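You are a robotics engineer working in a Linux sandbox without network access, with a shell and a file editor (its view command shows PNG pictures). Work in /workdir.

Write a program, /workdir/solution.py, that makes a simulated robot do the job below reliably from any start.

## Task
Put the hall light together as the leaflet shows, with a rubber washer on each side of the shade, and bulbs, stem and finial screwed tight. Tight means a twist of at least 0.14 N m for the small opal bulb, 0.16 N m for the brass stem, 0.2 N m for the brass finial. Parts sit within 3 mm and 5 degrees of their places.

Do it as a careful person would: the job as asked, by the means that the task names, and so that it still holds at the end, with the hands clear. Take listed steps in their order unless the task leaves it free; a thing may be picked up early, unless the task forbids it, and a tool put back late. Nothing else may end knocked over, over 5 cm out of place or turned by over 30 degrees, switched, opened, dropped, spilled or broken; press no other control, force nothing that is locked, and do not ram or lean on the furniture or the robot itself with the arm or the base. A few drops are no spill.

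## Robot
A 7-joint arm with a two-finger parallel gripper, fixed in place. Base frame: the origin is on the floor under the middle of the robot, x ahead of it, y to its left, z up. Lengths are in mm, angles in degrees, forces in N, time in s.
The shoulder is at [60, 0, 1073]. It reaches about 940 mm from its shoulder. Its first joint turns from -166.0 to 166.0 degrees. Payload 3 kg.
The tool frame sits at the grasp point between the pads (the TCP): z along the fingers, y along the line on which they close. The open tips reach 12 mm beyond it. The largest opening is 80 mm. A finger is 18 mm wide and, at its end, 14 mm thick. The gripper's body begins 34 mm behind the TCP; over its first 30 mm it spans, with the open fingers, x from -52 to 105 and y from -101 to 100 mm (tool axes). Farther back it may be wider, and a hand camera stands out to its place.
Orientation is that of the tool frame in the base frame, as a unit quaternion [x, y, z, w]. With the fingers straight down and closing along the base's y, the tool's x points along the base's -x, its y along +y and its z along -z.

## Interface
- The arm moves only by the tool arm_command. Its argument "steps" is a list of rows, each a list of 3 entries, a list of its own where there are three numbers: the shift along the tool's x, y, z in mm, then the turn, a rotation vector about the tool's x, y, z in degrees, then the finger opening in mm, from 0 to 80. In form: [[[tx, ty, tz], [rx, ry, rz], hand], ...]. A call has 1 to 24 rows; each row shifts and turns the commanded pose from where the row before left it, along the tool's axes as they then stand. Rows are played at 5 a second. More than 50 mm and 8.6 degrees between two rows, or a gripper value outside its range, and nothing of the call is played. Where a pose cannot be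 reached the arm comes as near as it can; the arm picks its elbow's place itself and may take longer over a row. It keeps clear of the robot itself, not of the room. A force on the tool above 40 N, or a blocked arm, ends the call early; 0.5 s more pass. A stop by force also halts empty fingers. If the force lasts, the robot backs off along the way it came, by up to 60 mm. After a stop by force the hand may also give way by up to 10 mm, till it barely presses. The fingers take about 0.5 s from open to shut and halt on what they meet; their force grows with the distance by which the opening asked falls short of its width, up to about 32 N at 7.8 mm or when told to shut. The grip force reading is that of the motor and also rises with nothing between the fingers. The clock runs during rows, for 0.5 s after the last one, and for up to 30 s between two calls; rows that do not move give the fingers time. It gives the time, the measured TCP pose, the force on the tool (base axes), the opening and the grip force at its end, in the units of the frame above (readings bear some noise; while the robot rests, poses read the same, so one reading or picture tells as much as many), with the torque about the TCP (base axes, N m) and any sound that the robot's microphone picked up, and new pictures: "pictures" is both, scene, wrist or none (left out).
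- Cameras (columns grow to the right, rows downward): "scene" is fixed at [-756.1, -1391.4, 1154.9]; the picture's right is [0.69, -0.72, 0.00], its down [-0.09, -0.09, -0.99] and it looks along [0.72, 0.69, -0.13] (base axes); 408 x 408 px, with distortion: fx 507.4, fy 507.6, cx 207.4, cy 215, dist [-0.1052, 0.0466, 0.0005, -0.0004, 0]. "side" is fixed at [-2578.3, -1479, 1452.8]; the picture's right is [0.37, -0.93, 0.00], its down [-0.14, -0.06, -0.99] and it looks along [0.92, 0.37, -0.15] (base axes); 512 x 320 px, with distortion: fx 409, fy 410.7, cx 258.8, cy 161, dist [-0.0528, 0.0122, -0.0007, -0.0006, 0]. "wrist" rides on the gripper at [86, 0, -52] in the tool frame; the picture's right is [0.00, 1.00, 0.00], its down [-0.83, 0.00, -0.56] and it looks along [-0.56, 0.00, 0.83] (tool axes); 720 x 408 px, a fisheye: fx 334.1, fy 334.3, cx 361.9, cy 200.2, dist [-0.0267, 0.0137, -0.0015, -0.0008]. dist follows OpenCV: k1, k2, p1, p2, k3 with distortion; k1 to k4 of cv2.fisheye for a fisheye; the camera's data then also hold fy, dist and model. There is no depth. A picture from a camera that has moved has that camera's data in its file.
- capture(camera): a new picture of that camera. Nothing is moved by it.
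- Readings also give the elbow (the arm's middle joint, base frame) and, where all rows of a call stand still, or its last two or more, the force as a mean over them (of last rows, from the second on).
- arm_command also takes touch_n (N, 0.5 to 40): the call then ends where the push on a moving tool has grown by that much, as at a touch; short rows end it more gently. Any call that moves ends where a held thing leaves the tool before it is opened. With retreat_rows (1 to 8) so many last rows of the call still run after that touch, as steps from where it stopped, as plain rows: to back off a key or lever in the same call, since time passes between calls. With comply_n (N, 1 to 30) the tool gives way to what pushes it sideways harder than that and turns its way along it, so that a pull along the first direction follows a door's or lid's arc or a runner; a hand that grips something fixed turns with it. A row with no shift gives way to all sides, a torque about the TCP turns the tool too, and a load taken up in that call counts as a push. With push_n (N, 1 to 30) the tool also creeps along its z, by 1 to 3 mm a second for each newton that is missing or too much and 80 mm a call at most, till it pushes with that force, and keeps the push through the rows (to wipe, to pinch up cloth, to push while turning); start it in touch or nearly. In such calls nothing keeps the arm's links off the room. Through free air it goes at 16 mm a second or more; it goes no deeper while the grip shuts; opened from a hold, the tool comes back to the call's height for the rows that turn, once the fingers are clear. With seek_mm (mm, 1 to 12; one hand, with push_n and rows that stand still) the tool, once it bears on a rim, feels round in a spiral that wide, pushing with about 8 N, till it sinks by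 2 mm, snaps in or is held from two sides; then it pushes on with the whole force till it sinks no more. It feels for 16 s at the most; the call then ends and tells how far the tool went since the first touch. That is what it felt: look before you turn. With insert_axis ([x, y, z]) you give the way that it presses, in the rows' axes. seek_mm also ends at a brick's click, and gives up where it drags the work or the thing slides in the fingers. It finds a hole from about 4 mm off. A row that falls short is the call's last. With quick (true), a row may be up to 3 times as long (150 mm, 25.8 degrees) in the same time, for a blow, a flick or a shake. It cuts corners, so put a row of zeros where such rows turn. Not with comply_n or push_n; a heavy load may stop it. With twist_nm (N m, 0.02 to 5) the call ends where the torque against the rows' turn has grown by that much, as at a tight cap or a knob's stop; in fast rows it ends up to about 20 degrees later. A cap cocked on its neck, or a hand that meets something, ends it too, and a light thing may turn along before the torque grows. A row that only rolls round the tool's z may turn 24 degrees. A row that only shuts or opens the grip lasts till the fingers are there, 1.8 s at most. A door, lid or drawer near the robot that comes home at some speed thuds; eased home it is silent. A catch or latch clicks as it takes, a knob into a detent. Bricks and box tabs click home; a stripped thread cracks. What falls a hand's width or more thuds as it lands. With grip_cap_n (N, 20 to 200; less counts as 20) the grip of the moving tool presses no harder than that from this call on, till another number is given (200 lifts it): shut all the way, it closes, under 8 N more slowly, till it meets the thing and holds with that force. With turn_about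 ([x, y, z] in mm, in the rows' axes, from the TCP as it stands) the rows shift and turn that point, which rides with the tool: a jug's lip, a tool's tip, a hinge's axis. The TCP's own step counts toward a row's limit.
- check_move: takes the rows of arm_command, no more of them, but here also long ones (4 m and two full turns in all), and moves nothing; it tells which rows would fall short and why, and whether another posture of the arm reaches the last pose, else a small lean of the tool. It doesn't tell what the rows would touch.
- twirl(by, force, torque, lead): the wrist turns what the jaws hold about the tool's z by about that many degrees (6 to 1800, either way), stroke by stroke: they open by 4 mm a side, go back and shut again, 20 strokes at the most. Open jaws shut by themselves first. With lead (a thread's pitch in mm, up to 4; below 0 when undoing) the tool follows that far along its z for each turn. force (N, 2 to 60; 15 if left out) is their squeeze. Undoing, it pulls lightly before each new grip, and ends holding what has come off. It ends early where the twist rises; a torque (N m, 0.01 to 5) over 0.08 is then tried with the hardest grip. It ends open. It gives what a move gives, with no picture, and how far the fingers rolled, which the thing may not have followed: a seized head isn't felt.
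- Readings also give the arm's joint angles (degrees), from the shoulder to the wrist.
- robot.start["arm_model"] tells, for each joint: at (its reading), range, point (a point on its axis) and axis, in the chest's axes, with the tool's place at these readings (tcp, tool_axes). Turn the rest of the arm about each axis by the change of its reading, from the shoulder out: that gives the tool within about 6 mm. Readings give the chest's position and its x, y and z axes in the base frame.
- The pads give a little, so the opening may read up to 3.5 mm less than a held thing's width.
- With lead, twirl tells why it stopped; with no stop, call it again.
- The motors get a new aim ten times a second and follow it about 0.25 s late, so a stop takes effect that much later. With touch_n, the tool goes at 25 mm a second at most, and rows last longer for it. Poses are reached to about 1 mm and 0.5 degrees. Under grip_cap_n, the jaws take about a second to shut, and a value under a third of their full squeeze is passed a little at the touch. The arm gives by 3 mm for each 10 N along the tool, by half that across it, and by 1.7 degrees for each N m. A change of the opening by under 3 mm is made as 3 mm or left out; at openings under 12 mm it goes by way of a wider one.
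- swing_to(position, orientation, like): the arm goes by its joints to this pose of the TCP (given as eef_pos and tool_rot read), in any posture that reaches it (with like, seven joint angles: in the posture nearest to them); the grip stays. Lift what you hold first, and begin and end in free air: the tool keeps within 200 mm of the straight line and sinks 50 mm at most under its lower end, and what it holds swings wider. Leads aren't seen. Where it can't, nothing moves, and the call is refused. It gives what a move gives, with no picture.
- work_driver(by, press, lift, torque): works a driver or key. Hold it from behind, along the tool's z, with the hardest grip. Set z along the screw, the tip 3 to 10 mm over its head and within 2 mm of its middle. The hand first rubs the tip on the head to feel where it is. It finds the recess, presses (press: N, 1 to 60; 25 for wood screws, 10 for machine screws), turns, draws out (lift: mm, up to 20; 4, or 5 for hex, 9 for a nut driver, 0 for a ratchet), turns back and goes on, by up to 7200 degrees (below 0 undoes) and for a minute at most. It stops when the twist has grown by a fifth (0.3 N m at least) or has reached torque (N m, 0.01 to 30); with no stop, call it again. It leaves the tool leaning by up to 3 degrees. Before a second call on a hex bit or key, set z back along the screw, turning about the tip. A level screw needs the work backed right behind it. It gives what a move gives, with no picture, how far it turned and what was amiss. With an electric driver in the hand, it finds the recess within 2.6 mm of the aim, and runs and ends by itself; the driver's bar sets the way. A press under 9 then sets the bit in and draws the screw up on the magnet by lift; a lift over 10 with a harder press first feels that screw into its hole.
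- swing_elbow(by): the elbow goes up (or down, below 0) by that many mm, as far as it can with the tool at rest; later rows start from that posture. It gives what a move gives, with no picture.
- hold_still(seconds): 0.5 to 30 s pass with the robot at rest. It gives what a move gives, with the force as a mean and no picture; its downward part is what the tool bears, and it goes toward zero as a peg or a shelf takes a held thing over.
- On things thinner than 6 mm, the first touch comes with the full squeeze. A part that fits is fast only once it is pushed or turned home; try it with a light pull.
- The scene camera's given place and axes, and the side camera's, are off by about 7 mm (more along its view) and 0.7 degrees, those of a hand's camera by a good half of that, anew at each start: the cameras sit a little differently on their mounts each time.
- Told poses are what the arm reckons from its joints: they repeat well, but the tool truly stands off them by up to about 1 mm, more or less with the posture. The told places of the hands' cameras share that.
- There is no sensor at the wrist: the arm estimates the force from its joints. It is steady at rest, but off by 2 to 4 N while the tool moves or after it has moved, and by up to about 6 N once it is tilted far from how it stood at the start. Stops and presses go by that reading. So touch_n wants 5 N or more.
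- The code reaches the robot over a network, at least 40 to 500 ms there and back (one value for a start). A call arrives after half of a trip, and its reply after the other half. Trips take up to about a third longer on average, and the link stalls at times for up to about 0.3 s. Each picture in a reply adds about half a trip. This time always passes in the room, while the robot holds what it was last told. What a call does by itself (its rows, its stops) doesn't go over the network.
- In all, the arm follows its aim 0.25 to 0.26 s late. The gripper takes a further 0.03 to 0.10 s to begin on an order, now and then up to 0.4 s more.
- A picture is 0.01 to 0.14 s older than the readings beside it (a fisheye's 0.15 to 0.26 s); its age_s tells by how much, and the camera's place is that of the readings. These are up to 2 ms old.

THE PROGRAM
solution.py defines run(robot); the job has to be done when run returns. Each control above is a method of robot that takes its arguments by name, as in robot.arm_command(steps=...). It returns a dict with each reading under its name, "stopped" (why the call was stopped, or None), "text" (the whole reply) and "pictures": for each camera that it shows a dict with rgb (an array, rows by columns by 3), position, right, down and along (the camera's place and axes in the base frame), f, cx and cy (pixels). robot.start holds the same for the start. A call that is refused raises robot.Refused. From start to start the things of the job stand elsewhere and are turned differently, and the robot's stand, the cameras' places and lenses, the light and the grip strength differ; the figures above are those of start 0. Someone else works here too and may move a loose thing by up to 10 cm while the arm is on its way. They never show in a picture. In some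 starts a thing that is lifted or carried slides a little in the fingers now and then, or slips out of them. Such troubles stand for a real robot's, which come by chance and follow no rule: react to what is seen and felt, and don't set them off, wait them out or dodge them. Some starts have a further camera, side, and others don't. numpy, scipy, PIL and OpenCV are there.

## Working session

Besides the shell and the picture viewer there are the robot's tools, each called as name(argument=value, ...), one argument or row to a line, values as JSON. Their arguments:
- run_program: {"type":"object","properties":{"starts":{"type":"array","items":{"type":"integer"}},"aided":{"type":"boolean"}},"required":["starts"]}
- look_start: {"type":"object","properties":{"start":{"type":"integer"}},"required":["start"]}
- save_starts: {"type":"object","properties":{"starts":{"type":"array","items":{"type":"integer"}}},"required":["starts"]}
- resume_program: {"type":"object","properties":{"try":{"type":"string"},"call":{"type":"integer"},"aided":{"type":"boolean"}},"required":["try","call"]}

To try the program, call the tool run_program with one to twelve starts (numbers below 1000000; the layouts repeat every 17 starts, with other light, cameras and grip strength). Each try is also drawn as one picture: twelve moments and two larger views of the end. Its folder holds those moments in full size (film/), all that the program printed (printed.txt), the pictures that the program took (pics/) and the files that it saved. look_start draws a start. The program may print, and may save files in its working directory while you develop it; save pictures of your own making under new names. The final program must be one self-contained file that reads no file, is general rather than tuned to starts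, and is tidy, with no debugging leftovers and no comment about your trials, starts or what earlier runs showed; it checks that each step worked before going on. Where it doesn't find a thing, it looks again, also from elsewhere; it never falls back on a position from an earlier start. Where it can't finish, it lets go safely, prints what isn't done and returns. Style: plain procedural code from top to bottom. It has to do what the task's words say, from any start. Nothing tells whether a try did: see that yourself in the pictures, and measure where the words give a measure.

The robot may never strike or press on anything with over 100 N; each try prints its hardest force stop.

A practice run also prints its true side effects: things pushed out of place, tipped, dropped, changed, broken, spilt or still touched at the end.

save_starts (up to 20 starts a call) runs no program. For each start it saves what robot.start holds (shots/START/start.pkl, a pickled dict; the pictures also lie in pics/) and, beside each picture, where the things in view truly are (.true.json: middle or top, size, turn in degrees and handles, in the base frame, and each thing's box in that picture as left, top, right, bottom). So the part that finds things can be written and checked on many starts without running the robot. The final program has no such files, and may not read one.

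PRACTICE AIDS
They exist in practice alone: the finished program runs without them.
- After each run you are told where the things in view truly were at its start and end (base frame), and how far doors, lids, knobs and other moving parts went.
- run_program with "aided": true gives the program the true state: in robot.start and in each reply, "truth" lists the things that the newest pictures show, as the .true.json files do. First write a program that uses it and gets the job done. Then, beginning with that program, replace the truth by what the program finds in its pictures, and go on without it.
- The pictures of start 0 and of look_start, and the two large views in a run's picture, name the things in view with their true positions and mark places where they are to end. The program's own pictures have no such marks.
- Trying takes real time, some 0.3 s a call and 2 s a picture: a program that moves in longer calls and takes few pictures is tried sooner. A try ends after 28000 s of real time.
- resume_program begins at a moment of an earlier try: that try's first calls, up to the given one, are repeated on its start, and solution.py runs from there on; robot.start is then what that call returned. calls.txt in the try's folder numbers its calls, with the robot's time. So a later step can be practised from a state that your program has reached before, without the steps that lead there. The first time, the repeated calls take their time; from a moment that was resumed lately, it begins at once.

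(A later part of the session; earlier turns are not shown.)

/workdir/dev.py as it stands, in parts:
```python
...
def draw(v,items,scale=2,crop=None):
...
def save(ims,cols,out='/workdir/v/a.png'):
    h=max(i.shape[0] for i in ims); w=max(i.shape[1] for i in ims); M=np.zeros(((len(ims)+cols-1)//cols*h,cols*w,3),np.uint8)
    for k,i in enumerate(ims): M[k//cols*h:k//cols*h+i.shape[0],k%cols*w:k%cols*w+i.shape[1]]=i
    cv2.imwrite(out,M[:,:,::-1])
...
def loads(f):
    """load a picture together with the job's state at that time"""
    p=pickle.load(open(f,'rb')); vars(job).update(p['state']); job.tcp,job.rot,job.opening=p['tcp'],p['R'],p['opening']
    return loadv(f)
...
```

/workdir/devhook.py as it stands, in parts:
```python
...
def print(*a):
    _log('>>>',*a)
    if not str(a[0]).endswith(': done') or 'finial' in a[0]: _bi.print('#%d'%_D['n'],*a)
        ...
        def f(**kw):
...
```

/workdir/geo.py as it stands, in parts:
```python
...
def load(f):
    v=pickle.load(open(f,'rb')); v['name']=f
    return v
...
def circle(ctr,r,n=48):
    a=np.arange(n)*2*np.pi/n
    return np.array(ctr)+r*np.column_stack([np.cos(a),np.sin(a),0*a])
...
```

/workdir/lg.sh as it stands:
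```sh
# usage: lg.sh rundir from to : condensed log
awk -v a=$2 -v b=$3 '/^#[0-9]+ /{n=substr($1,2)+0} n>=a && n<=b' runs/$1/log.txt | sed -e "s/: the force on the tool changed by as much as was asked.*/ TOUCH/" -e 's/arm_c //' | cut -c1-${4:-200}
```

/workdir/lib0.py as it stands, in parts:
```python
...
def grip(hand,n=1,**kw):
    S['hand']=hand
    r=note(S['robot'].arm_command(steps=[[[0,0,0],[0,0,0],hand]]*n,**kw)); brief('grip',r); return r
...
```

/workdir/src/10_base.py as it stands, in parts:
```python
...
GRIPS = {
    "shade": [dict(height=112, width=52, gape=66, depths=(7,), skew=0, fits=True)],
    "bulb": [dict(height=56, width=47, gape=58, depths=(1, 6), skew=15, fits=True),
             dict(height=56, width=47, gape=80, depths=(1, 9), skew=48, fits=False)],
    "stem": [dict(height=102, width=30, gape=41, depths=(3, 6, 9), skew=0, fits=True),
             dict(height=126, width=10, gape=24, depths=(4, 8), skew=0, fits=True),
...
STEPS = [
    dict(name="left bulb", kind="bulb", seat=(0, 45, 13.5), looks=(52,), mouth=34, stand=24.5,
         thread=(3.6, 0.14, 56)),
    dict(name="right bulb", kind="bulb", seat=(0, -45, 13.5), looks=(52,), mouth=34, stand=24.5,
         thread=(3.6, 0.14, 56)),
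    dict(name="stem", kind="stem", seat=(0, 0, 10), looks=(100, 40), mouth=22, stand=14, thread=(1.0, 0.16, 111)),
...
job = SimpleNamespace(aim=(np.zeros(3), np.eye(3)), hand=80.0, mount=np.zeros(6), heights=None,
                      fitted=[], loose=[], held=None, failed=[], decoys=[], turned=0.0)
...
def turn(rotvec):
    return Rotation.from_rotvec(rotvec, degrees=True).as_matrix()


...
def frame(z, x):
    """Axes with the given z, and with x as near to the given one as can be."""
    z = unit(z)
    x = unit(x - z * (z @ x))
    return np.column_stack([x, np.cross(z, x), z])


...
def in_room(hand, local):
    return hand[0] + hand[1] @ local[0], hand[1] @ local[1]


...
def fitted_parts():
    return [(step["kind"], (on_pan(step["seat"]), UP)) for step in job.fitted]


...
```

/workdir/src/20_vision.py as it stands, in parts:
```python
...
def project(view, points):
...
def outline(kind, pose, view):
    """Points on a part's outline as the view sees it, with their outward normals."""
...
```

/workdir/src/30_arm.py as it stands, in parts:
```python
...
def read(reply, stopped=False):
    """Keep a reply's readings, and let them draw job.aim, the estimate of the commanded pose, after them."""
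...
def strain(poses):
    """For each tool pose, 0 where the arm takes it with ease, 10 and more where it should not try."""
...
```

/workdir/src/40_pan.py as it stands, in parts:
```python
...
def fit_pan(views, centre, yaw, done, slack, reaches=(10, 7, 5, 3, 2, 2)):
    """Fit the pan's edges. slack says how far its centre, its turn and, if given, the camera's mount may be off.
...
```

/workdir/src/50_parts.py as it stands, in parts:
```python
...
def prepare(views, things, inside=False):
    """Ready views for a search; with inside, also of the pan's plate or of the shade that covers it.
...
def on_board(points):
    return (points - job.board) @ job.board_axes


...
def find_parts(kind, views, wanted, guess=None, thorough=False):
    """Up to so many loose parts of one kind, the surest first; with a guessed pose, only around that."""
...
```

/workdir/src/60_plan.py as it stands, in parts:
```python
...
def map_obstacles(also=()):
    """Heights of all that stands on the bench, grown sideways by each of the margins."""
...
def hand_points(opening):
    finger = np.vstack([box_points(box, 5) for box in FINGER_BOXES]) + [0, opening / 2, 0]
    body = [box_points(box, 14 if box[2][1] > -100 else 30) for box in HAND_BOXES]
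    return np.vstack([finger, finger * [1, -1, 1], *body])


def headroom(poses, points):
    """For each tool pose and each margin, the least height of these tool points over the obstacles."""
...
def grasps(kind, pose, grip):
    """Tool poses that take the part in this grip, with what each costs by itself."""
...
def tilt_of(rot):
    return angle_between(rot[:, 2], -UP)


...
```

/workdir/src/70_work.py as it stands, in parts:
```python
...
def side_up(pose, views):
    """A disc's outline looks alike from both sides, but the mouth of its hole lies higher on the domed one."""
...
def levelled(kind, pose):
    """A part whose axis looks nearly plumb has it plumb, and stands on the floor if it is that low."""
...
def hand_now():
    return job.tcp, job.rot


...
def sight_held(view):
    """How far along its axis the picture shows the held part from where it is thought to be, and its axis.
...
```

View /workdir/v/a.png

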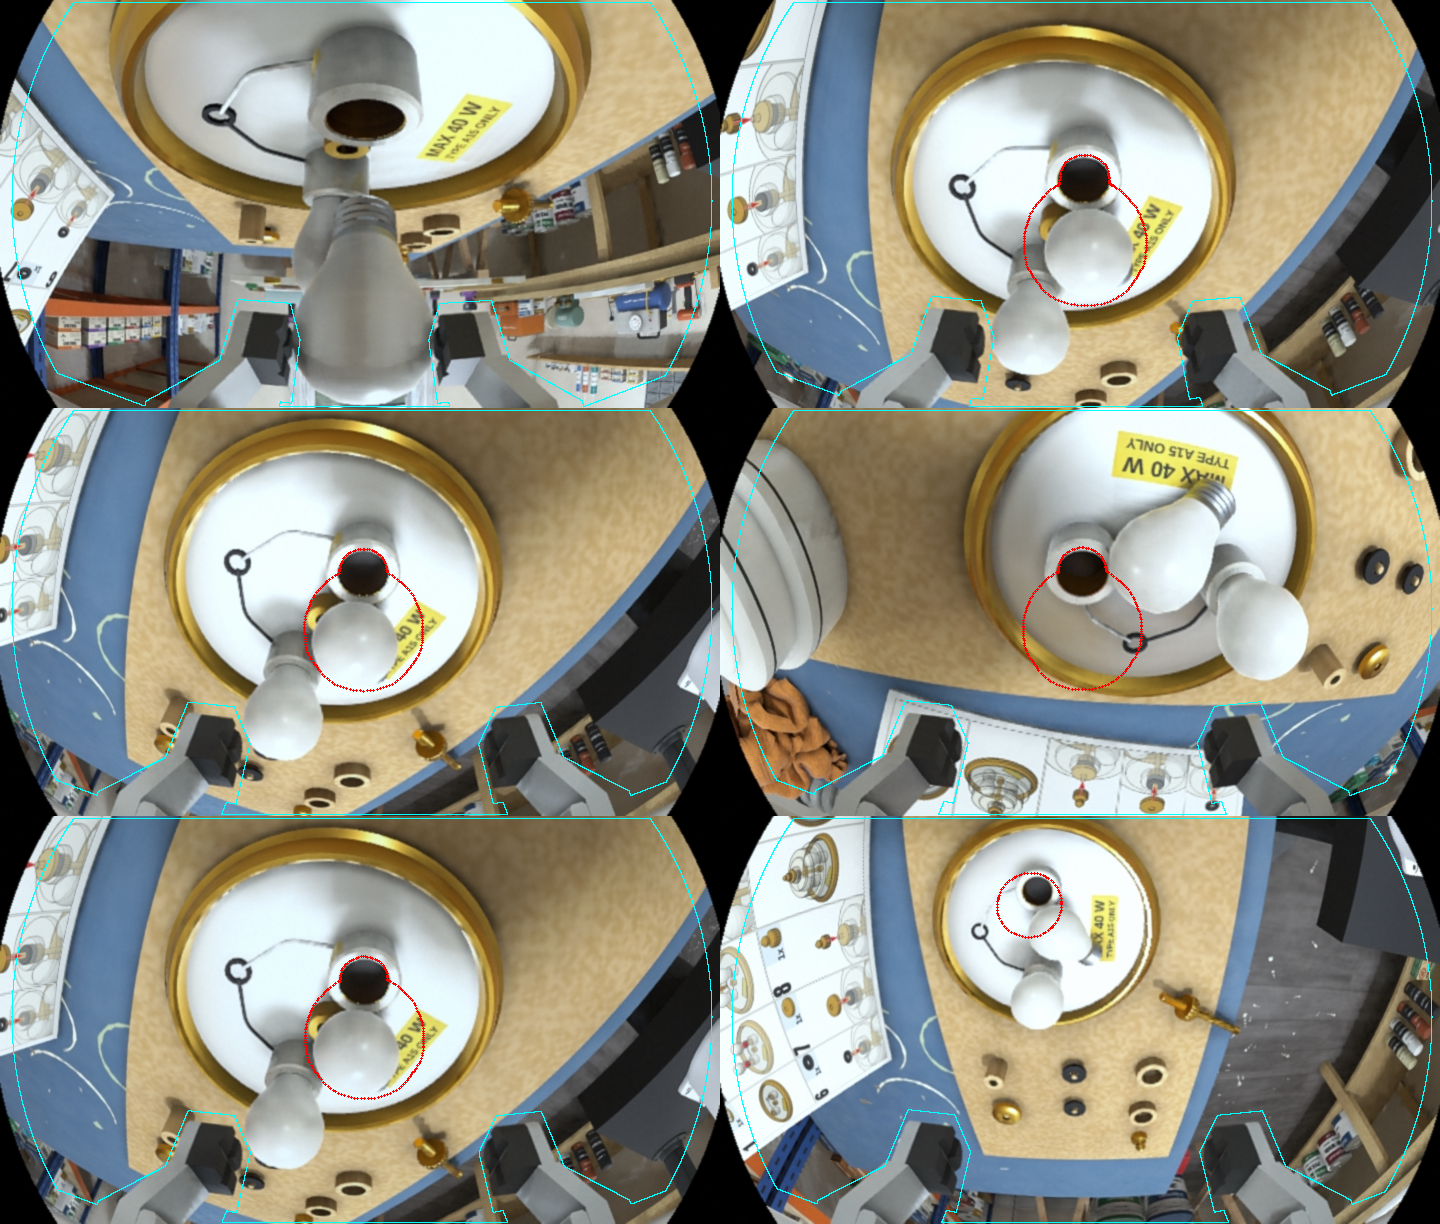

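```bash
cd /workdir && python3 - <<'E'
import glob,re,collections,numpy as np
S=collections.defaultdict(list)
for d in sorted(glob.glob('runs/02[67]*/log.txt')+glob.glob('runs/03*/log.txt')):
    for s in open(d).read().split('=== step ')[1:]:
        name=s.split(' at call')[0].split()[-1]
        for m in re.finditer(r'#(\d+) picture[^\n]*\n(?:    fit_pan.*\n)?    sight_held slide (\S+) ax \[([^\]]*)\] q (\S+)',s): S[name].append((float(m[4]),d[5:-8],int(m[1])))
for k,v in S.items():
    v.sort(); print(k,len(v),np.percentile([x[0] for x in v],[5,25,50,75]).round(2),[(a,b[:3]+b[9:],c) for a,b,c in v[:7]])
E
cat > t46.py <<'E'
from dev import *
job.robot=NS(start=pickle.load(open('/workdir/shots/0/start.pkl','rb')))
ims=[]
for d,n in (('034_start400',224),('034_start404',240)):
    pics=[f for f in sorted(glob.glob('runs/%s/p*.pkl'%d)) if int(f[-7:-4])<=n][-2:]; kind='disc'
    vs=[loads(p) for p in pics]; job.fitted=STEPS[:len(job.fitted)]
    i=[i for i,(k,p) in enumerate(job.loose) if k==kind][0]; guess=job.loose.pop(i)[1]
    prepare(vs,fitted_parts()+job.loose,True)
    pose=levelled(kind,side_up(find_parts(kind,vs,1,guess)[0],vs)); map_obstacles()
    print(d,on_board(pose[0]),pose[1]); ims+=[draw(v,[(kind,pose)],1) for v in vs]
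    for g in GRIPS[kind]:
        hands,costs=grasps(kind,pose,g)
        hr=headroom(hands,hand_points(g['gape']))[:,0]; st=strain(hands); tl=np.array([tilt_of(h[1]) for h in hands]).round()
        for t in np.unique(tl): print('  tilt',t,'min strain %.1f'%st[tl==t].min(),'max room %.1f'%hr[tl==t].max(),'room where easy',hr[(tl==t)&(st<12)].max(initial=-99).round(1))
save(ims,2)
E
python3 t46.py
```

```text
bulb 190 [0.02 0.53 0.64 0.7 ] [(0.0, '030214', 38), (0.01, '030214', 42), (0.02, '030214', 46), (0.02, '030214', 50), (0.02, '030214', 54), (0.02, '030214', 58), (0.02, '030214', 62)]
stem 322 [0.48 0.62 0.8  0.88] [(0.0, '026110', 87), (0.0, '026110', 89), (0.0, '030212', 84), (0.0, '030212', 86), (0.18, '033312', 173), (0.37, '033312', 165), (0.42, '030208', 113)]
washer 168 [0.27 0.73 0.85 0.93] [(0.09, '027208', 150), (0.1, '027208', 154), (0.12, '027208', 146), (0.15, '027208', 134), (0.23, '027208', 130), (0.25, '027208', 174), (0.26, '027208', 138)]
shade 57 [0.75 0.78 0.8  0.82] [(0.72, '030200', 164), (0.73, '030217', 148), (0.74, '030211', 191), (0.75, '030218', 154), (0.76, '026108', 164), (0.76, '027201', 179), (0.76, '027202', 130)]
disc 56 [0.61 0.73 0.78 0.81] [(0.33, '031308', 267), (0.53, '030212', 173), (0.59, '026106', 219), (0.62, '026104', 186), (0.68, '030211', 230), (0.68, '033314', 271), (0.68, '034407', 216)]
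finial 109 [0.4  0.46 0.5  0.54] [(0.32, '026108', 243), (0.36, '027202', 193), (0.38, '027202', 205), (0.38, '030200', 221), (0.39, '030211', 254), (0.4, '026108', 224), (0.4, '027202', 189)]
034_start400 [ 49.78 216.57   0.  ] [0. 0. 1.]
  tilt 0.0 min strain 100.0 max room 1.5 room where easy -99.0
  tilt 5.0 min strain 100.0 max room 0.7 room where easy -99.0
  tilt 10.0 min strain 0.1 max room -0.0 room where easy -31.1
  tilt 15.0 min strain 0.0 max room -0.8 room where easy -0.8
  tilt 20.0 min strain 0.0 max room -1.5 room where easy -1.5
  tilt 25.0 min strain 0.0 max room -2.1 room where easy -2.1
  tilt 30.0 min strain 0.0 max room -2.7 room where easy -2.7
  tilt 35.0 min strain 0.0 max room -3.3 room where easy -3.3
  tilt 40.0 min strain 0.0 max room -3.8 room where easy -3.8
  tilt 45.0 min strain 0.0 max room -4.3 room where easy -4.3
  tilt 50.0 min strain 0.0 max room -5.7 room where easy -5.7
034_start404 [105.22 232.49   0.  ] [0. 0. 1.]
  tilt 0.0 min strain 100.0 max room 1.5 room where easy -99.0
  tilt 5.0 min strain 100.0 max room 0.7 room where easy -99.0
  tilt 10.0 min strain 100.0 max room -0.0 room where easy -99.0
  tilt 15.0 min strain 2.4 max room -0.8 room where easy -6.7
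  tilt 20.0 min strain 0.0 max room -1.5 room where easy -1.5
  tilt 25.0 min strain 0.0 max room -3.6 room where easy -3.6
  tilt 30.0 min strain 0.0 max room -5.9 room where easy -5.9
  tilt 35.0 min strain 0.0 max room -10.9 room where easy -10.9
  tilt 40.0 min strain 0.0 max room -11.3 room where easy -14.8
  tilt 45.0 min strain 0.0 max room -11.7 room where easy -18.8
  tilt 50.0 min strain 0.0 max room -5.7 room where easy -22.9
```

View /workdir/v/a.png

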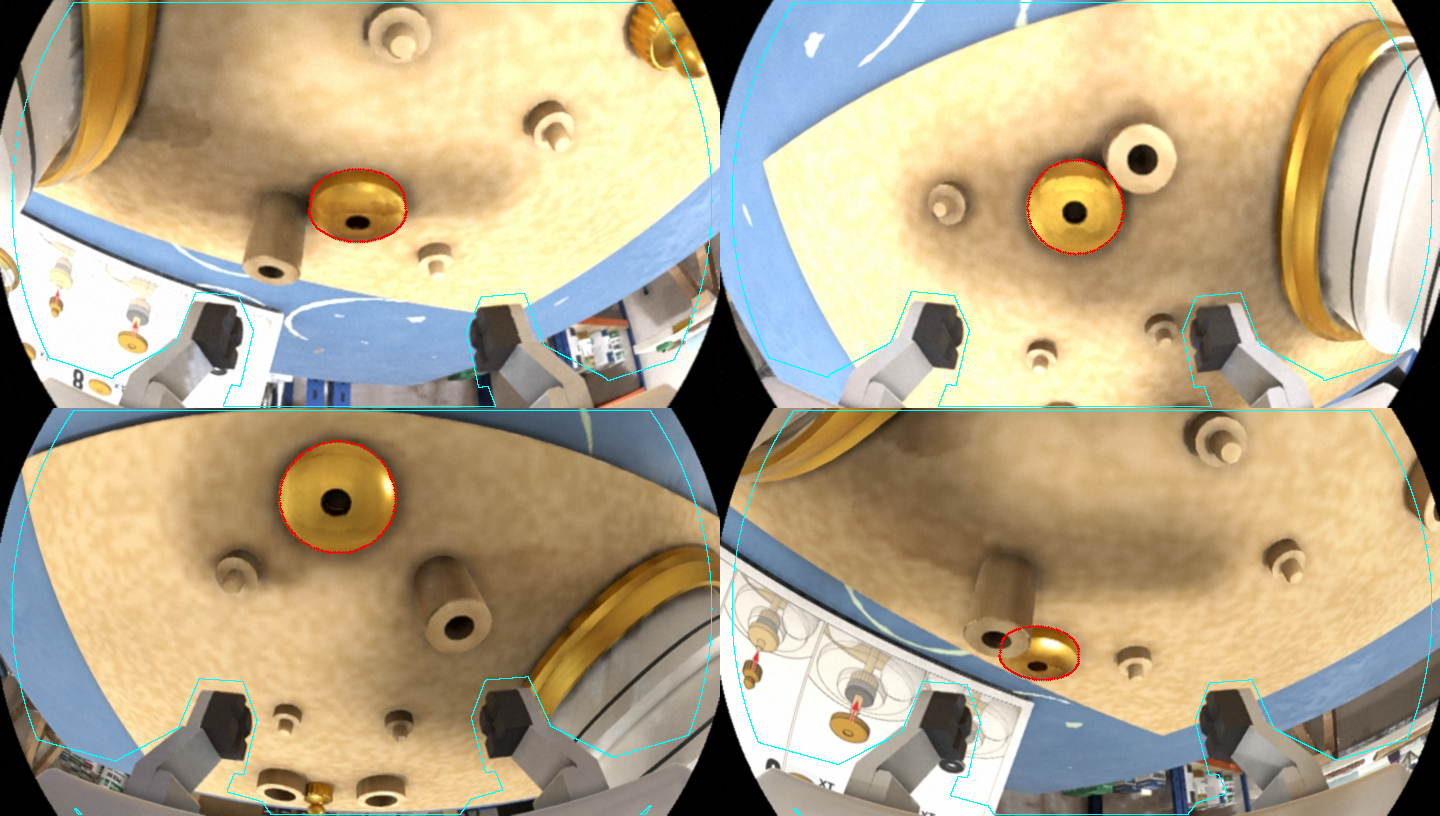

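```bash
cd /workdir && python3 - <<'E'
import glob,re,collections,numpy as np
S=collections.defaultdict(list)
for d in sorted(glob.glob('runs/02[67]*/log.txt')+glob.glob('runs/03*/log.txt')):
    L=open(d).read().split('\n')
    for i,l in enumerate(L):
        m=re.match(r'    pick local mid \[([^\]]*)\] ax \[([^\]]*)\] (\w+)',l)
        if m:
            op=float(re.search(r' op (\S+)',L[i-1])[1]); tl=int(re.search(r' tilt (\S+)',L[i-1])[1]); z=float(m[1].split()[2])
            nxt=' '.join(L[i+1:i+4]); S[m[3]].append((op,tl,z,'held thing left' in nxt))
for k in ('disc','finial','washer'):
    v=np.array(S[k],float); print(k,len(v),'open pct',np.percentile(v[:,0],[0,10,25,50,75,100]),'\n slipped',v[v[:,3]>0,:3].tolist())
v=np.array(S['disc'],float); print(sorted(map(tuple,v[v[:,0]<42].tolist())))
E
```

```text
disc 62 open pct [39.9   40.    40.225 42.45  42.9   43.2  ] 
 slipped [[42.9, 15.0, 8.7], [40.0, 25.0, 8.6], [42.2, 45.0, 7.8], [42.8, 30.0, 10.2], [40.3, 20.0, 7.1]]
finial 57 open pct [24.4 24.6 24.6 25.2 26.  26.5] 
 slipped [[26.0, 0.0, 10.6], [25.7, 5.0, 8.8], [26.2, 0.0, 7.0], [25.2, 0.0, 8.6], [26.2, 19.0, 9.9]]
washer 114 open pct [28.4 30.8 30.9 31.1 31.2 31.6] 
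 slipped []
[(39.9, 5.0, 5.7, 0.0), (39.9, 5.0, 7.6, 0.0), (40.0, 0.0, 5.3, 0.0), (40.0, 0.0, 5.8, 0.0), (40.0, 0.0, 10.2, 0.0), (40.0, 10.0, 5.5, 0.0), (40.0, 15.0, 5.7, 0.0), (40.0, 15.0, 6.6, 0.0), (40.0, 20.0, 8.2, 0.0), (40.0, 25.0, 8.6, 1.0), (40.1, 0.0, 7.0, 0.0), (40.1, 10.0, 5.4, 0.0), (40.1, 20.0, 5.6, 0.0), (40.2, 0.0, 6.1, 0.0), (40.2, 0.0, 6.2, 0.0), (40.2, 0.0, 6.5, 0.0), (40.3, 0.0, 6.2, 0.0), (40.3, 15.0, 5.4, 0.0), (40.3, 20.0, 7.1, 1.0), (40.4, 20.0, 5.3, 0.0), (41.4, 0.0, 5.7, 0.0), (41.4, 10.0, 8.0, 0.0)]
```

```bash
cd /workdir && cp -r src src_old5 && nproc && cat > t50.py <<'E'
# replay sight_held with several starting tips
from dev import *
import re
from multiprocessing import Pool
def one(a):
    f,kind=a
    v=loads(f)
    if not job.held: return None
    kind,height,(foot,axis)=job.held.kind,job.held.grip['height'],in_room(hand_now(),job.held.local)
    out=[]
    for tip in (0,-20,20,-40,40):
        ax=turn(tip*job.rot[:,1])@axis; ft=foot+height*(axis-ax)
        slack=frame(ax,job.rot[:,1])*[0.1,0.15,3]
        p,q=fit_part(kind,(ft,ax),[v],slack,10,(10,6,4,2,2),0.4,height)
        out.append((q,np.degrees(np.arcsin(np.cross(axis,p[1])@job.rot[:,1])),(p[0]+height*p[1]-foot)@axis-height))
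    try: sight_held(v); q0=Q[-2:]
    except RuntimeError: q0=Q[-2:]
    return f,kind,q0,out
Q=[]; _f=fit_part
def fit_part(*a,**k):
    r=_f(*a,**k); Q.append(r[1]); return r
if __name__=='__main__':
    todo=[]
    for d in sorted(glob.glob('runs/027*/log.txt')+glob.glob('runs/03*/log.txt')):
        for s in open(d).read().split('=== step ')[1:]:
            name=s.split(' at call')[0].split()[-1]
            ms=list(re.finditer(r'#(\d+) picture[^\n]*\n(?:    sight_held|>>> [^\n]*shifted)',s))
            todo+=[(d[:-7]+'p%03d.pkl'%int(m[1]),name) for m in ms[:3]]
    with Pool(4) as P: R=[r for r in P.map(one,todo) if r]
    pickle.dump(R,open('held.pkl','wb'))
E
time python3 t50.py; python3 - <<'E'
import pickle,numpy as np
R=pickle.load(open('/workdir/held.pkl','rb'))
for kind in ('bulb','stem','washer','disc','finial','shade'):
    r=[x for x in R if x[1]==kind]; q=np.array([max(x[2]) for x in r]); print(kind,len(r),np.percentile(q,[0,5,10,25,50]).round(2))
    for x in r:
        b=max(x[3])
        if (abs(b[1])>8 and b[0]>max(x[2])-0.03) or max(x[2])<0.4: print('   ',x[0][5:-4],np.round(x[2],2),' best q %.2f tip %.0f slide %.1f'%b)
E
```

```text
2
bulb 123 [0.06 0.34 0.36 0.39 0.45]
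    027_start112/p037 [0.37 0.23]  best q 0.67 tip 4 slide -1.0
    027_start200/p069 [0.24 0.36]  best q 0.72 tip 5 slide -3.0
    027_start201/p037 [0.35 0.37]  best q 0.75 tip 2 slide -0.2
    027_start201/p063 [0.31 0.38]  best q 0.53 tip 3 slide -0.8
    027_start201/p067 [0.3  0.44]  best q 0.53 tip 11 slide 0.8
    027_start201/p071 [0.32 0.4 ]  best q 0.57 tip 11 slide 0.9
    027_start202/p062 [0.09 0.34]  best q 0.54 tip 2 slide -0.5
    027_start203/p060 [0.19 0.38]  best q 0.65 tip 3 slide -0.9
    027_start204/p036 [0.68 0.67]  best q 0.68 tip -28 slide 0.1
    027_start204/p062 [0.58 0.43]  best q 0.70 tip 24 slide -0.5
    027_start205/p062 [0.44 0.42]  best q 0.57 tip 10 slide 2.0
    027_start208/p037 [0.5  0.37]  best q 0.62 tip 18 slide 0.3
    027_start208/p064 [0.51 0.35]  best q 0.64 tip -15 slide -0.7
    027_start208/p068 [0.64 0.57]  best q 0.65 tip 18 slide 0.7
    030_start200/p044 [0.23 0.38]  best q 0.70 tip 5 slide -0.5
    030_start200/p069 [0.18 0.38]  best q 0.65 tip 3 slide -1.6
    030_start201/p062 [0.29 0.42]  best q 0.51 tip 10 slide 0.9
    030_start208/p037 [0.53 0.34]  best q 0.63 tip -25 slide 1.3
    030_start208/p063 [0.53 0.32]  best q 0.70 tip -14 slide -1.3
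    030_start209/p051 [0.22 0.36]  best q 0.71 tip 1 slide -1.2
    030_start211/p087 [0.74 0.62]  best q 0.74 tip -33 slide -0.5
    030_start212/p037 [0.71 0.36]  best q 0.71 tip -40 slide -0.9
    030_start213/p038 [0.76 0.45]  best q 0.82 tip 13 slide -0.2
    030_start214/p038 [0.02 0.1 ]  best q 0.10 tip 41 slide -0.0
    030_start214/p042 [0.03 0.09]  best q 0.09 tip 43 slide -0.1
    030_start214/p046 [0.01 0.06]  best q 0.06 tip 47 slide -0.1
    030_start216/p036 [0.7  0.59]  best q 0.70 tip -36 slide 0.4
    030_start217/p040 [0.37 0.36]  best q 0.73 tip 2 slide 0.7
    031_start301/p114 [0.22 0.37]  best q 0.61 tip 4 slide -0.4
    031_start303/p037 [0.35 0.35]  best q 0.68 tip 2 slide 1.7
    031_start303/p088 [0.29 0.38]  best q 0.59 tip 0 slide -1.5
    031_start303/p092 [0.28 0.38]  best q 0.55 tip 3 slide -0.9
    031_start305/p044 [0.31 0.37]  best q 0.63 tip -6 slide 0.7
    031_start305/p048 [0.23 0.39]  best q 0.60 tip -6 slide -1.3
    031_start307/p036 [0.26 0.39]  best q 0.65 tip 2 slide -1.3
    033_start309/p036 [0.14 0.35]  best q 0.81 tip 3 slide -0.3
    033_start310/p039 [0.59 0.26]  best q 0.68 tip -21 slide -0.7
    033_start310/p065 [0.65 0.41]  best q 0.81 tip -14 slide -0.2
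    033_start312/p037 [0.16 0.36]  best q 0.73 tip 1 slide -2.0
    033_start312/p080 [0.15 0.4 ]  best q 0.55 tip 3 slide -1.0
    033_start314/p037 [0.43 0.16]  best q 0.68 tip 13 slide 1.6
    033_start314/p061 [0.23 0.39]  best q 0.65 tip 2 slide 2.3
    033_start315/p038 [0.72 0.44]  best q 0.78 tip -15 slide 0.5
    033_start315/p065 [0.17 0.37]  best q 0.69 tip 4 slide 0.5
    033_start316/p069 [0.47 0.52]  best q 0.52 tip 36 slide 1.1
    034_start400/p062 [0.46 0.22]  best q 0.46 tip -38 slide -1.3
    034_start401/p037 [0.28 0.32]  best q 0.56 tip 24 slide -1.0
    034_start402/p062 [0.4  0.39]  best q 0.81 tip 1 slide 0.7
    034_start403/p036 [0.53 0.65]  best q 0.76 tip 36 slide 1.2
    034_start403/p073 [0.53 0.28]  best q 0.55 tip -23 slide 0.9
    034_start404/p038 [0.25 0.39]  best q 0.74 tip 3 slide -1.1
    034_start404/p089 [0.38 0.39]  best q 0.67 tip 10 slide -1.0
    034_start406/p036 [0.19 0.28]  best q 0.64 tip 1 slide -2.6
    034_start406/p061 [0.23 0.35]  best q 0.53 tip 1 slide -1.8
    034_start407/p036 [0.06 0.35]  best q 0.63 tip 1 slide -0.5
    034_start407/p040 [0.12 0.34]  best q 0.64 tip 1 slide 0.1
    034_start407/p067 [0.11 0.34]  best q 0.52 tip 1 slide -0.2
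    034_start408/p038 [0.63 0.59]  best q 0.63 tip -34 slide 0.1
    034_start408/p072 [0.57 0.36]  best q 0.68 tip -19 slide -0.5
    034_start411/p040 [0.12 0.33]  best q 0.76 tip 1 slide -0.9
stem 113 [0.23 0.46 0.47 0.54 0.65]
    027_start208/p099 [0.38 0.32]  best q 0.72 tip -1 slide -0.8
    030_start212/p084 [0.   0.23]  best q 0.30 tip -22 slide 2.0
    030_start212/p086 [0.   0.23]  best q 0.23 tip 39 slide -0.2
    031_start304/p131 [0.87 0.55]  best q 0.87 tip -10 slide 0.8
    031_start304/p133 [0.83 0.56]  best q 0.83 tip -10 slide 0.8
    031_start304/p137 [0.56 0.59]  best q 0.81 tip -9 slide 0.8
washer 98 [0.1  0.16 0.18 0.22 0.29]
    027_start112/p121 [0.36 0.09]  best q 0.89 tip 3 slide 0.6
    027_start112/p159 [0.29 0.23]  best q 0.92 tip 2 slide 0.7
    027_start200/p219 [0.27 0.27]  best q 0.96 tip 1 slide 0.2
    027_start201/p160 [0.13 0.06]  best q 0.77 tip 2 slide 0.7
    027_start201/p202 [0.23 0.28]  best q 0.93 tip 2 slide 0.1
    027_start203/p114 [0.23 0.22]  best q 0.96 tip 2 slide 0.3
    027_start203/p152 [0.19 0.17]  best q 0.94 tip 2 slide 0.5
    027_start204/p114 [0.18 0.02]  best q 0.95 tip 4 slide 1.1
    027_start204/p151 [0.18 0.08]  best q 0.87 tip 3 slide 0.8
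    027_start205/p152 [0.31 0.09]  best q 0.95 tip 2 slide 0.4
    027_start205/p190 [0.19 0.09]  best q 0.83 tip 2 slide 0.9
    027_start206/p132 [0.1  0.26]  best q 0.69 tip 3 slide 1.0
    027_start207/p151 [0.22 0.17]  best q 0.86 tip 2 slide -0.0
    027_start207/p155 [0.27 0.12]  best q 0.96 tip 2 slide 0.3
    027_start207/p214 [0.14 0.09]  best q 0.93 tip 2 slide 0.9
    027_start208/p126 [0.26 0.34]  best q 0.76 tip 1 slide -1.7
    027_start208/p130 [0.72 0.22]  best q 0.78 tip -16 slide 0.2
    027_start208/p134 [0.78 0.22]  best q 0.78 tip -16 slide 0.6
    027_start209/p128 [0.12 0.1 ]  best q 0.92 tip 3 slide 0.5
    027_start209/p166 [0.16 0.21]  best q 0.95 tip 2 slide 0.4
    027_start210/p128 [0.21 0.37]  best q 0.97 tip 2 slide -0.1
    030_start200/p145 [0.25 0.17]  best q 0.87 tip 2 slide 0.4
    030_start200/p184 [0.17 0.25]  best q 0.89 tip 2 slide -0.8
    030_start201/p140 [0.15 0.2 ]  best q 0.82 tip 2 slide 0.1
    030_start201/p179 [0.16 0.16]  best q 0.89 tip 2 slide 1.0
    030_start208/p214 [0.27 0.34]  best q 0.75 tip 2 slide 0.0
    030_start208/p218 [0.35 0.39]  best q 0.82 tip 0 slide -0.3
    030_start208/p222 [0.26 0.15]  best q 0.75 tip -2 slide 0.4
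    030_start208/p265 [0.09 0.22]  best q 0.76 tip 0 slide 0.5
    030_start209/p128 [0.2  0.19]  best q 0.93 tip 1 slide 0.5
    030_start209/p168 [0.1 0.1]  best q 0.98 tip 2 slide 1.1
    030_start212/p111 [0.34 0.16]  best q 0.79 tip 3 slide 1.1
    030_start212/p151 [0.21 0.36]  best q 0.66 tip 1 slide 1.5
    030_start213/p115 [0.14 0.29]  best q 0.88 tip 2 slide -0.1
    030_start215/p112 [0.22 0.15]  best q 0.86 tip 3 slide 0.3
    030_start215/p157 [0.29 0.55]  best q 0.73 tip 21 slide -0.3
    030_start216/p127 [0.21 0.1 ]  best q 0.94 tip 3 slide 1.2
    030_start216/p168 [0.24 0.09]  best q 1.00 tip 2 slide 1.1
    030_start217/p129 [0.16 0.33]  best q 0.83 tip 2 slide 0.6
    030_start218/p134 [0.3  0.17]  best q 0.97 tip 2 slide 0.9
    030_start218/p174 [0.24 0.15]  best q 0.77 tip 1 slide 0.8
    031_start301/p171 [0.22 0.57]  best q 0.96 tip 9 slide 0.3
    031_start302/p184 [0.29 0.14]  best q 0.85 tip 4 slide 0.9
    031_start303/p179 [0.16 0.05]  best q 0.91 tip 2 slide 0.5
    031_start303/p218 [0.35 0.06]  best q 1.00 tip 2 slide 0.1
    031_start304/p300 [0.25 0.18]  best q 0.98 tip 2 slide 0.6
    031_start304/p338 [0.18 0.17]  best q 0.98 tip 2 slide -0.2
    031_start305/p274 [0.19 0.18]  best q 0.95 tip 2 slide 0.8
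    031_start305/p315 [0.2 0.2]  best q 0.77 tip 2 slide -0.3
    031_start306/p218 [0.29 0.23]  best q 0.88 tip 2 slide -0.2
    031_start307/p150 [0.23 0.08]  best q 0.83 tip 2 slide 0.9
    031_start307/p187 [0.33 0.24]  best q 0.91 tip 2 slide -1.4
    031_start308/p185 [0.28 0.14]  best q 0.98 tip 2 slide 0.8
    033_start310/p235 [0.19 0.21]  best q 0.90 tip 2 slide -0.1
    033_start311/p266 [0.21 0.17]  best q 0.74 tip 3 slide 0.5
    033_start314/p164 [0.25 0.32]  best q 0.88 tip 3 slide 1.5
    033_start314/p245 [0.28 0.27]  best q 0.81 tip 2 slide -0.4
    034_start401/p165 [0.35 0.04]  best q 0.84 tip 2 slide 0.2
    034_start401/p203 [0.14 0.18]  best q 0.80 tip 1 slide 0.8
    034_start404/p166 [0.23 0.19]  best q 0.90 tip 2 slide -0.2
    034_start404/p203 [0.23 0.2 ]  best q 0.90 tip 3 slide -0.6
    034_start405/p130 [0.21 0.18]  best q 0.95 tip 3 slide 0.1
    034_start405/p168 [0.33 0.1 ]  best q 0.93 tip 2 slide 0.4
    034_start406/p151 [0.15 0.27]  best q 0.88 tip 2 slide -0.1
    034_start407/p156 [0.23 0.3 ]  best q 0.73 tip 1 slide 1.2
    034_start408/p207 [0.18 0.16]  best q 0.85 tip 3 slide 1.1
    034_start408/p246 [0.24 0.19]  best q 0.96 tip 2 slide -0.6
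    034_start409/p126 [0.15 0.13]  best q 0.93 tip 4 slide 1.0
    034_start409/p163 [0.21 0.09]  best q 1.00 tip 2 slide 0.7
    034_start410/p132 [0.28 0.12]  best q 0.85 tip 2 slide 0.5
disc 44 [0.22 0.28 0.34 0.42 0.56]
    027_start203/p171 [0.32 0.37]  best q 0.73 tip -1 slide 1.0
    027_start204/p169 [0.34 0.22]  best q 0.76 tip -2 slide 0.1
    027_start209/p184 [0.07 0.35]  best q 0.75 tip -1 slide 1.2
    030_start200/p203 [0.39 0.27]  best q 0.66 tip -4 slide -2.3
    030_start201/p201 [0.22 0.2 ]  best q 0.78 tip -2 slide 0.4
    030_start212/p173 [0.56 0.3 ]  best q 0.89 tip 9 slide 0.7
    030_start215/p182 [0.54 0.32]  best q 0.86 tip 9 slide 1.5
    030_start216/p189 [0.31 0.25]  best q 0.68 tip -1 slide 2.4
    030_start218/p193 [0.19 0.27]  best q 0.81 tip -2 slide -0.3
    031_start303/p267 [0.62 0.19]  best q 0.79 tip 8 slide 2.1
    033_start311/p286 [0.32 0.37]  best q 0.73 tip -2 slide 0.6
    033_start314/p263 [0.37 0.62]  best q 0.80 tip 29 slide -1.3
    033_start314/p267 [0.32 0.74]  best q 0.79 tip 29 slide -1.3
    033_start314/p271 [0.35 0.62]  best q 0.78 tip 29 slide -1.7
    034_start408/p266 [0.18 0.27]  best q 0.75 tip -2 slide 1.4
    034_start410/p188 [0.92 0.7 ]  best q 0.92 tip -25 slide 0.9
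finial 72 [0.36 0.4  0.43 0.46 0.5 ]
    027_start112/p199 [0.24 0.43]  best q 0.64 tip 8 slide -0.6
    027_start202/p186 [0.57 0.39]  best q 0.73 tip -24 slide 4.2
    027_start202/p189 [0.42 0.47]  best q 0.64 tip -20 slide 3.9
    027_start202/p193 [0.42 0.46]  best q 0.49 tip 10 slide -0.2
    027_start204/p187 [0.27 0.5 ]  best q 0.60 tip -15 slide 3.2
    027_start204/p190 [0.33 0.4 ]  best q 0.69 tip -21 slide 3.5
    027_start205/p229 [0.58 0.43]  best q 0.68 tip -9 slide 1.9
    027_start206/p209 [0.52 0.43]  best q 0.79 tip -19 slide 3.4
    027_start206/p212 [0.43 0.46]  best q 0.77 tip -18 slide 2.4
    027_start207/p262 [0.53 0.49]  best q 0.53 tip -39 slide -1.2
    027_start209/p228 [0.57 0.46]  best q 0.76 tip -21 slide 2.8
    027_start209/p231 [0.43 0.51]  best q 0.75 tip -19 slide 2.7
    027_start210/p201 [0.4  0.39]  best q 0.74 tip -23 slide 4.3
    027_start210/p204 [0.35 0.36]  best q 0.74 tip -23 slide 3.2
    030_start200/p221 [0.19 0.54]  best q 0.55 tip 18 slide -0.6
    030_start200/p224 [0.35 0.46]  best q 0.58 tip 19 slide -1.1
    030_start201/p219 [0.6  0.42]  best q 0.76 tip -21 slide 3.2
    030_start201/p222 [0.44 0.43]  best q 0.61 tip -22 slide 3.6
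    030_start208/p304 [0.35 0.38]  best q 0.56 tip 10 slide 0.4
    030_start208/p307 [0.43 0.33]  best q 0.74 tip -22 slide 2.3
    030_start209/p204 [0.44 0.48]  best q 0.74 tip -20 slide 3.9
    030_start209/p207 [0.53 0.46]  best q 0.74 tip -18 slide 2.4
    030_start211/p251 [0.27 0.57]  best q 0.57 tip 54 slide -0.6
    030_start211/p254 [0.36 0.51]  best q 0.51 tip 54 slide -0.6
    030_start212/p191 [0.43 0.5 ]  best q 0.66 tip 10 slide -0.7
    030_start212/p194 [0.36 0.5 ]  best q 0.62 tip 11 slide -1.0
    030_start213/p194 [0.41 0.47]  best q 0.83 tip -19 slide 3.5
    030_start213/p197 [0.34 0.5 ]  best q 0.71 tip -20 slide 3.3
    030_start215/p205 [0.36 0.46]  best q 0.55 tip 14 slide -0.7
    030_start215/p208 [0.49 0.44]  best q 0.60 tip -24 slide 3.4
    030_start215/p212 [0.48 0.44]  best q 0.65 tip -22 slide 3.2
    030_start216/p209 [0.37 0.44]  best q 0.75 tip -22 slide 4.1
    030_start216/p212 [0.44 0.45]  best q 0.69 tip -21 slide 3.6
    030_start217/p204 [0.45 0.46]  best q 0.59 tip -11 slide -6.8
    030_start217/p207 [0.49 0.53]  best q 0.68 tip -18 slide 2.5
    030_start218/p211 [0.67 0.45]  best q 0.75 tip -20 slide 2.8
    030_start218/p214 [0.51 0.49]  best q 0.69 tip -20 slide 2.3
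    030_start218/p218 [0.44 0.49]  best q 0.69 tip -19 slide 2.4
    031_start303/p287 [0.64 0.5 ]  best q 0.72 tip -19 slide 3.2
    031_start304/p493 [0.3  0.56]  best q 0.84 tip -20 slide 4.3
    031_start304/p496 [0.33 0.52]  best q 0.72 tip -18 slide 2.8
    031_start308/p286 [0.51 0.48]  best q 0.76 tip -20 slide 4.1
    031_start308/p289 [0.47 0.49]  best q 0.74 tip -18 slide 3.2
    033_start311/p333 [0.56 0.42]  best q 0.56 tip -36 slide -1.8
    033_start311/p336 [0.61 0.37]  best q 0.61 tip -36 slide -0.9
    033_start314/p333 [0.4  0.46]  best q 0.74 tip -21 slide 3.3
    033_start314/p336 [0.49 0.49]  best q 0.76 tip -19 slide 3.1
    034_start402/p298 [0.68 0.43]  best q 0.68 tip -54 slide 4.5
    034_start402/p301 [0.56 0.42]  best q 0.58 tip 12 slide -0.4
    034_start405/p237 [0.59 0.53]  best q 0.78 tip -21 slide 2.5
    034_start405/p240 [0.34 0.56]  best q 0.69 tip -23 slide 3.6
    034_start406/p188 [0.72 0.47]  best q 0.80 tip -27 slide 3.7
    034_start406/p191 [0.46 0.39]  best q 0.72 tip -22 slide 2.2
    034_start407/p234 [0.29 0.62]  best q 0.65 tip 22 slide -1.4
    034_start407/p237 [0.4  0.74]  best q 0.74 tip 38 slide 1.1
    034_start408/p349 [0.47 0.43]  best q 0.59 tip 18 slide -0.7
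    034_start408/p352 [0.34 0.4 ]  best q 0.62 tip -17 slide 2.2
    034_start410/p206 [0.51 0.5 ]  best q 0.59 tip 17 slide -0.5
    034_start410/p209 [0.5  0.49]  best q 0.62 tip -20 slide 3.1
    034_start411/p223 [0.58 0.54]  best q 0.62 tip -16 slide 0.3
shade 46 [0.15 0.17 0.19 0.22 0.24]
    027_start112/p139 [0.08 0.31]  best q 0.79 tip -0 slide -0.2
    027_start200/p237 [0.14 0.16]  best q 0.77 tip -0 slide -0.0
    027_start201/p179 [0.19 0.25]  best q 0.76 tip -0 slide -0.2
    027_start202/p130 [0.07 0.26]  best q 0.76 tip -1 slide -0.1
    027_start203/p132 [0.08 0.23]  best q 0.81 tip -0 slide -0.0
    027_start204/p132 [0.2  0.25]  best q 0.78 tip -1 slide -0.1
    027_start205/p170 [0.21 0.24]  best q 0.83 tip -0 slide -5.0
    027_start206/p150 [0.09 0.26]  best q 0.80 tip -1 slide 0.1
    027_start207/p195 [0.08 0.23]  best q 0.78 tip -0 slide -0.0
    027_start208/p310 [0.14 0.27]  best q 0.83 tip -1 slide -0.5
    027_start209/p146 [0.11 0.23]  best q 0.80 tip 0 slide -0.1
    027_start210/p146 [0.12 0.26]  best q 0.79 tip -1 slide -0.1
    030_start200/p164 [0.13 0.16]  best q 0.72 tip -0 slide 0.6
    030_start201/p160 [0.16 0.21]  best q 0.78 tip -1 slide 0.2
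    030_start208/p246 [0.11 0.25]  best q 0.85 tip -0 slide -1.1
    030_start209/p148 [0.1  0.21]  best q 0.81 tip -0 slide 0.2
    030_start211/p191 [0.09 0.25]  best q 0.74 tip -0 slide 0.4
    030_start212/p130 [0.15 0.31]  best q 0.78 tip -0 slide -1.8
    030_start213/p133 [0.11 0.27]  best q 0.78 tip -0 slide 0.2
    030_start215/p130 [0.15 0.22]  best q 0.81 tip -0 slide 0.7
    030_start216/p147 [0.11 0.15]  best q 0.84 tip -1 slide 0.3
    030_start217/p148 [0.16 0.29]  best q 0.73 tip -0 slide -1.5
    030_start218/p154 [0.17 0.23]  best q 0.75 tip -1 slide -0.5
    031_start301/p191 [0.08 0.22]  best q 0.87 tip 0 slide -0.8
    031_start302/p202 [0.15 0.24]  best q 0.80 tip 0 slide -1.0
    031_start303/p199 [0.26 0.24]  best q 0.82 tip -1 slide -0.5
    031_start304/p318 [0.1  0.24]  best q 0.85 tip -0 slide -0.3
    031_start305/p294 [0.07 0.26]  best q 0.81 tip -0 slide 0.2
    031_start306/p198 [0.16 0.24]  best q 0.77 tip -1 slide -0.6
    031_start307/p168 [0.17 0.28]  best q 0.80 tip -1 slide -0.4
    031_start308/p203 [0.12 0.18]  best q 0.84 tip -1 slide 0.2
    033_start310/p290 [0.11 0.21]  best q 0.85 tip -0 slide 0.2
    033_start311/p214 [0.1  0.26]  best q 0.80 tip -0 slide 0.0
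    033_start312/p220 [0.16 0.32]  best q 0.81 tip -0 slide 0.3
    033_start314/p183 [0.08 0.22]  best q 0.83 tip -0 slide 0.1
    034_start400/p163 [0.12 0.25]  best q 0.78 tip -0 slide 0.5
    034_start401/p183 [0.07 0.26]  best q 0.80 tip -1 slide -0.3
    034_start402/p230 [0.09 0.21]  best q 0.83 tip -0 slide 0.4
    034_start404/p184 [0.15 0.2 ]  best q 0.76 tip -0 slide -1.7
    034_start405/p149 [0.15 0.27]  best q 0.79 tip -1 slide -0.3
    034_start406/p131 [0.1  0.22]  best q 0.80 tip -0 slide 0.4
    034_start407/p174 [0.09 0.27]  best q 0.79 tip -0 slide 0.2
    034_start408/p227 [0.17 0.23]  best q 0.77 tip -1 slide -0.9
    034_start409/p144 [0.14 0.18]  best q 0.81 tip -0 slide 0.6
    034_start410/p150 [0.05 0.22]  best q 0.77 tip -1 slide 0.2
    034_start411/p152 [0.08 0.28]  best q 0.76 tip -0 slide 0.6
real	0m42.958s
user	1m23.717s
sys	0m0.940s
```

```bash
cd /workdir && cat > t51.py <<'E'
from dev import *
ims=[]
for f,tip in (('034_start403/p073',-23),('034_start400/p062',-38),('027_start204/p036',-28),('034_start403/p036',36),('030_start211/p087',-33),('034_start401/p037',24),('030_start214/p038',40),('033_start316/p069',36)):
    v=loads('runs/%s.pkl'%f); kind,height,(foot,axis)=job.held.kind,job.held.grip['height'],in_room(hand_now(),job.held.local)
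    ax=turn(tip*job.rot[:,1])@axis; ft=foot+height*(axis-ax)
    im=cv2.resize(v['rgb'].clip(0,255).astype(np.uint8),None,fx=1.5,fy=1.5)
    for pose,c in (((foot,axis),(255,0,0)),((ft,ax),(0,0,255))):
        for u in (project(v,outline(kind,pose,v)[0])+.5)*1.5-.5: cv2.circle(im,(int(round(u[0])),int(round(u[1]))),1,c,-1)
    ims.append(im[130:612,370:720]); print(f,job.held.local[1]*57.3,job.opening)
save(ims,4)
E
python3 t51.py; sh lg.sh 034_start400 58 76 170 | grep -v "picture $"
```

```text
034_start403/p073 [-35.03   0.07 -45.35] 44.9
034_start400/p062 [ 45.57  -0.01 -34.73] 46.1
027_start204/p036 [ 52.82   0.   -22.21] 45.9
034_start403/p036 [ 54.54  -0.09 -17.58] 45.8
030_start211/p087 [ 53.21   4.03 -20.86] 45.9
034_start401/p037 [ 50.55   1.06 -26.96] 46.2
030_start214/p038 [ 50.87   1.51 -26.32] 42.6
033_start316/p069 [ 53.19   0.23 -21.3 ] 45.8
#58 205s 17 8 h 58.0 [477.3, 654.6, 776.2] tilt 25 F [-2.1, 0.5, -0.2] op 57.8 J [32, 63, 30, 81, -17, 25, -40] 
    lower False 
#59 207s 2 h 0.0 [477.4, 654.5, 776.1] tilt 25 F [-2.1, 0.1, -0.4] op 46.1 J [32, 63, 30, 81, -17, 25, -40] 
    pick local mid [ 0.2  0.  -0.3] ax [ 45.6  -0.  -34.7] bulb [475.4 669.7 772.8] t78
#60 213s 24 h 0.0 [618.2, 323.7, 920.2] tilt 49 F [-3.0, 0.9, 1.6] op 46.1 J [-9, 34, 32, 106, 42, 52, 39] 
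#61 215s 7 h 0.0 [640.1, 274.0, 858.6] tilt 53 F [-3.1, 1.4, 1.2] op 46.1 J [-9, 42, 27, 101, 43, 57, 53] 
>>> right bulb: the bulb has shifted in the fingers
#63 221s 24 h 0.0 [567.1, 223.3, 826.0] tilt 28 F [-2.6, 1.3, 0.5] op 46.1 J [-23, 41, 43, 113, -6, 53, -78] 
#64 225s 14 h 0.0 [531.8, 199.2, 810.3] tilt 24 F [0.1, 1.9, 0.4] op 46.1 J [-29, 46, 52, 115, -30, 62, -139] 
#65 229s 14 6 h 0.0 [531.1, 199.8, 776.1] tilt 24 F [0.0, 1.7, 0.6] op 46.1 J [-27, 49, 49, 114, -32, 60, -139] ['stopped in row 14 TOUCH
    lower True foot [-162.8 -119.2   12.1]
#66 230s 2 h 58.0 [531.0, 199.8, 776.1] tilt 24 F [-0.1, 1.6, 0.8] op 58.1 J [-27, 49, 49, 114, -32, 60, -138] 
#67 231s 3 h 58.0 [530.7, 199.7, 821.8] tilt 24 F [-1.8, 2.6, 0.1] op 58.1 J [-30, 44, 53, 115, -28, 64, -140] 
#68 232s 2 h 58.0 [530.7, 199.5, 891.6] tilt 24 F [-0.9, 1.2, -0.8] op 58.1 J [-35, 37, 60, 116, -23, 69, -142] 
#69 235s swing h  [531.1, 199.7, 891.5] tilt 25 F [-0.8, 1.2, 0.7] op 58.1 J [18, 21, 2, 116, 8, 66, -165] 
#70 238s 10 h 80.0 [635.9, 274.5, 891.0] tilt 0 F [-3.1, -0.9, -0.4] op 79.9 J [25, 28, 1, 107, 0, 44, -146] 
#72 243s 20 h 80.0 [641.8, 276.8, 891.7] tilt 0 F [-1.7, 0.7, -0.7] op 79.9 J [44, 31, -20, 105, 14, 46, -41] 
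    seen_at None q 0.19 ev 0.75 bulb [640.5 276.2 805.1] t2
    fit_pan [639.7 318.7 751.7] yaw 360.0 q 0.95
#74 246s 12 h 80.0 [475.3, 120.5, 1021.7] tilt 0 F [-1.8, 0.1, -2.2] op 79.9 J [45, -18, -29, 144, -11, 53, 25] 
#76 250s 12 h 80.0 [477.4, 429.9, 1021.1] tilt 0 F [-1.3, -0.4, -1.1] op 79.9 J [61, 12, -16, 111, 4, 58, 44] 
```

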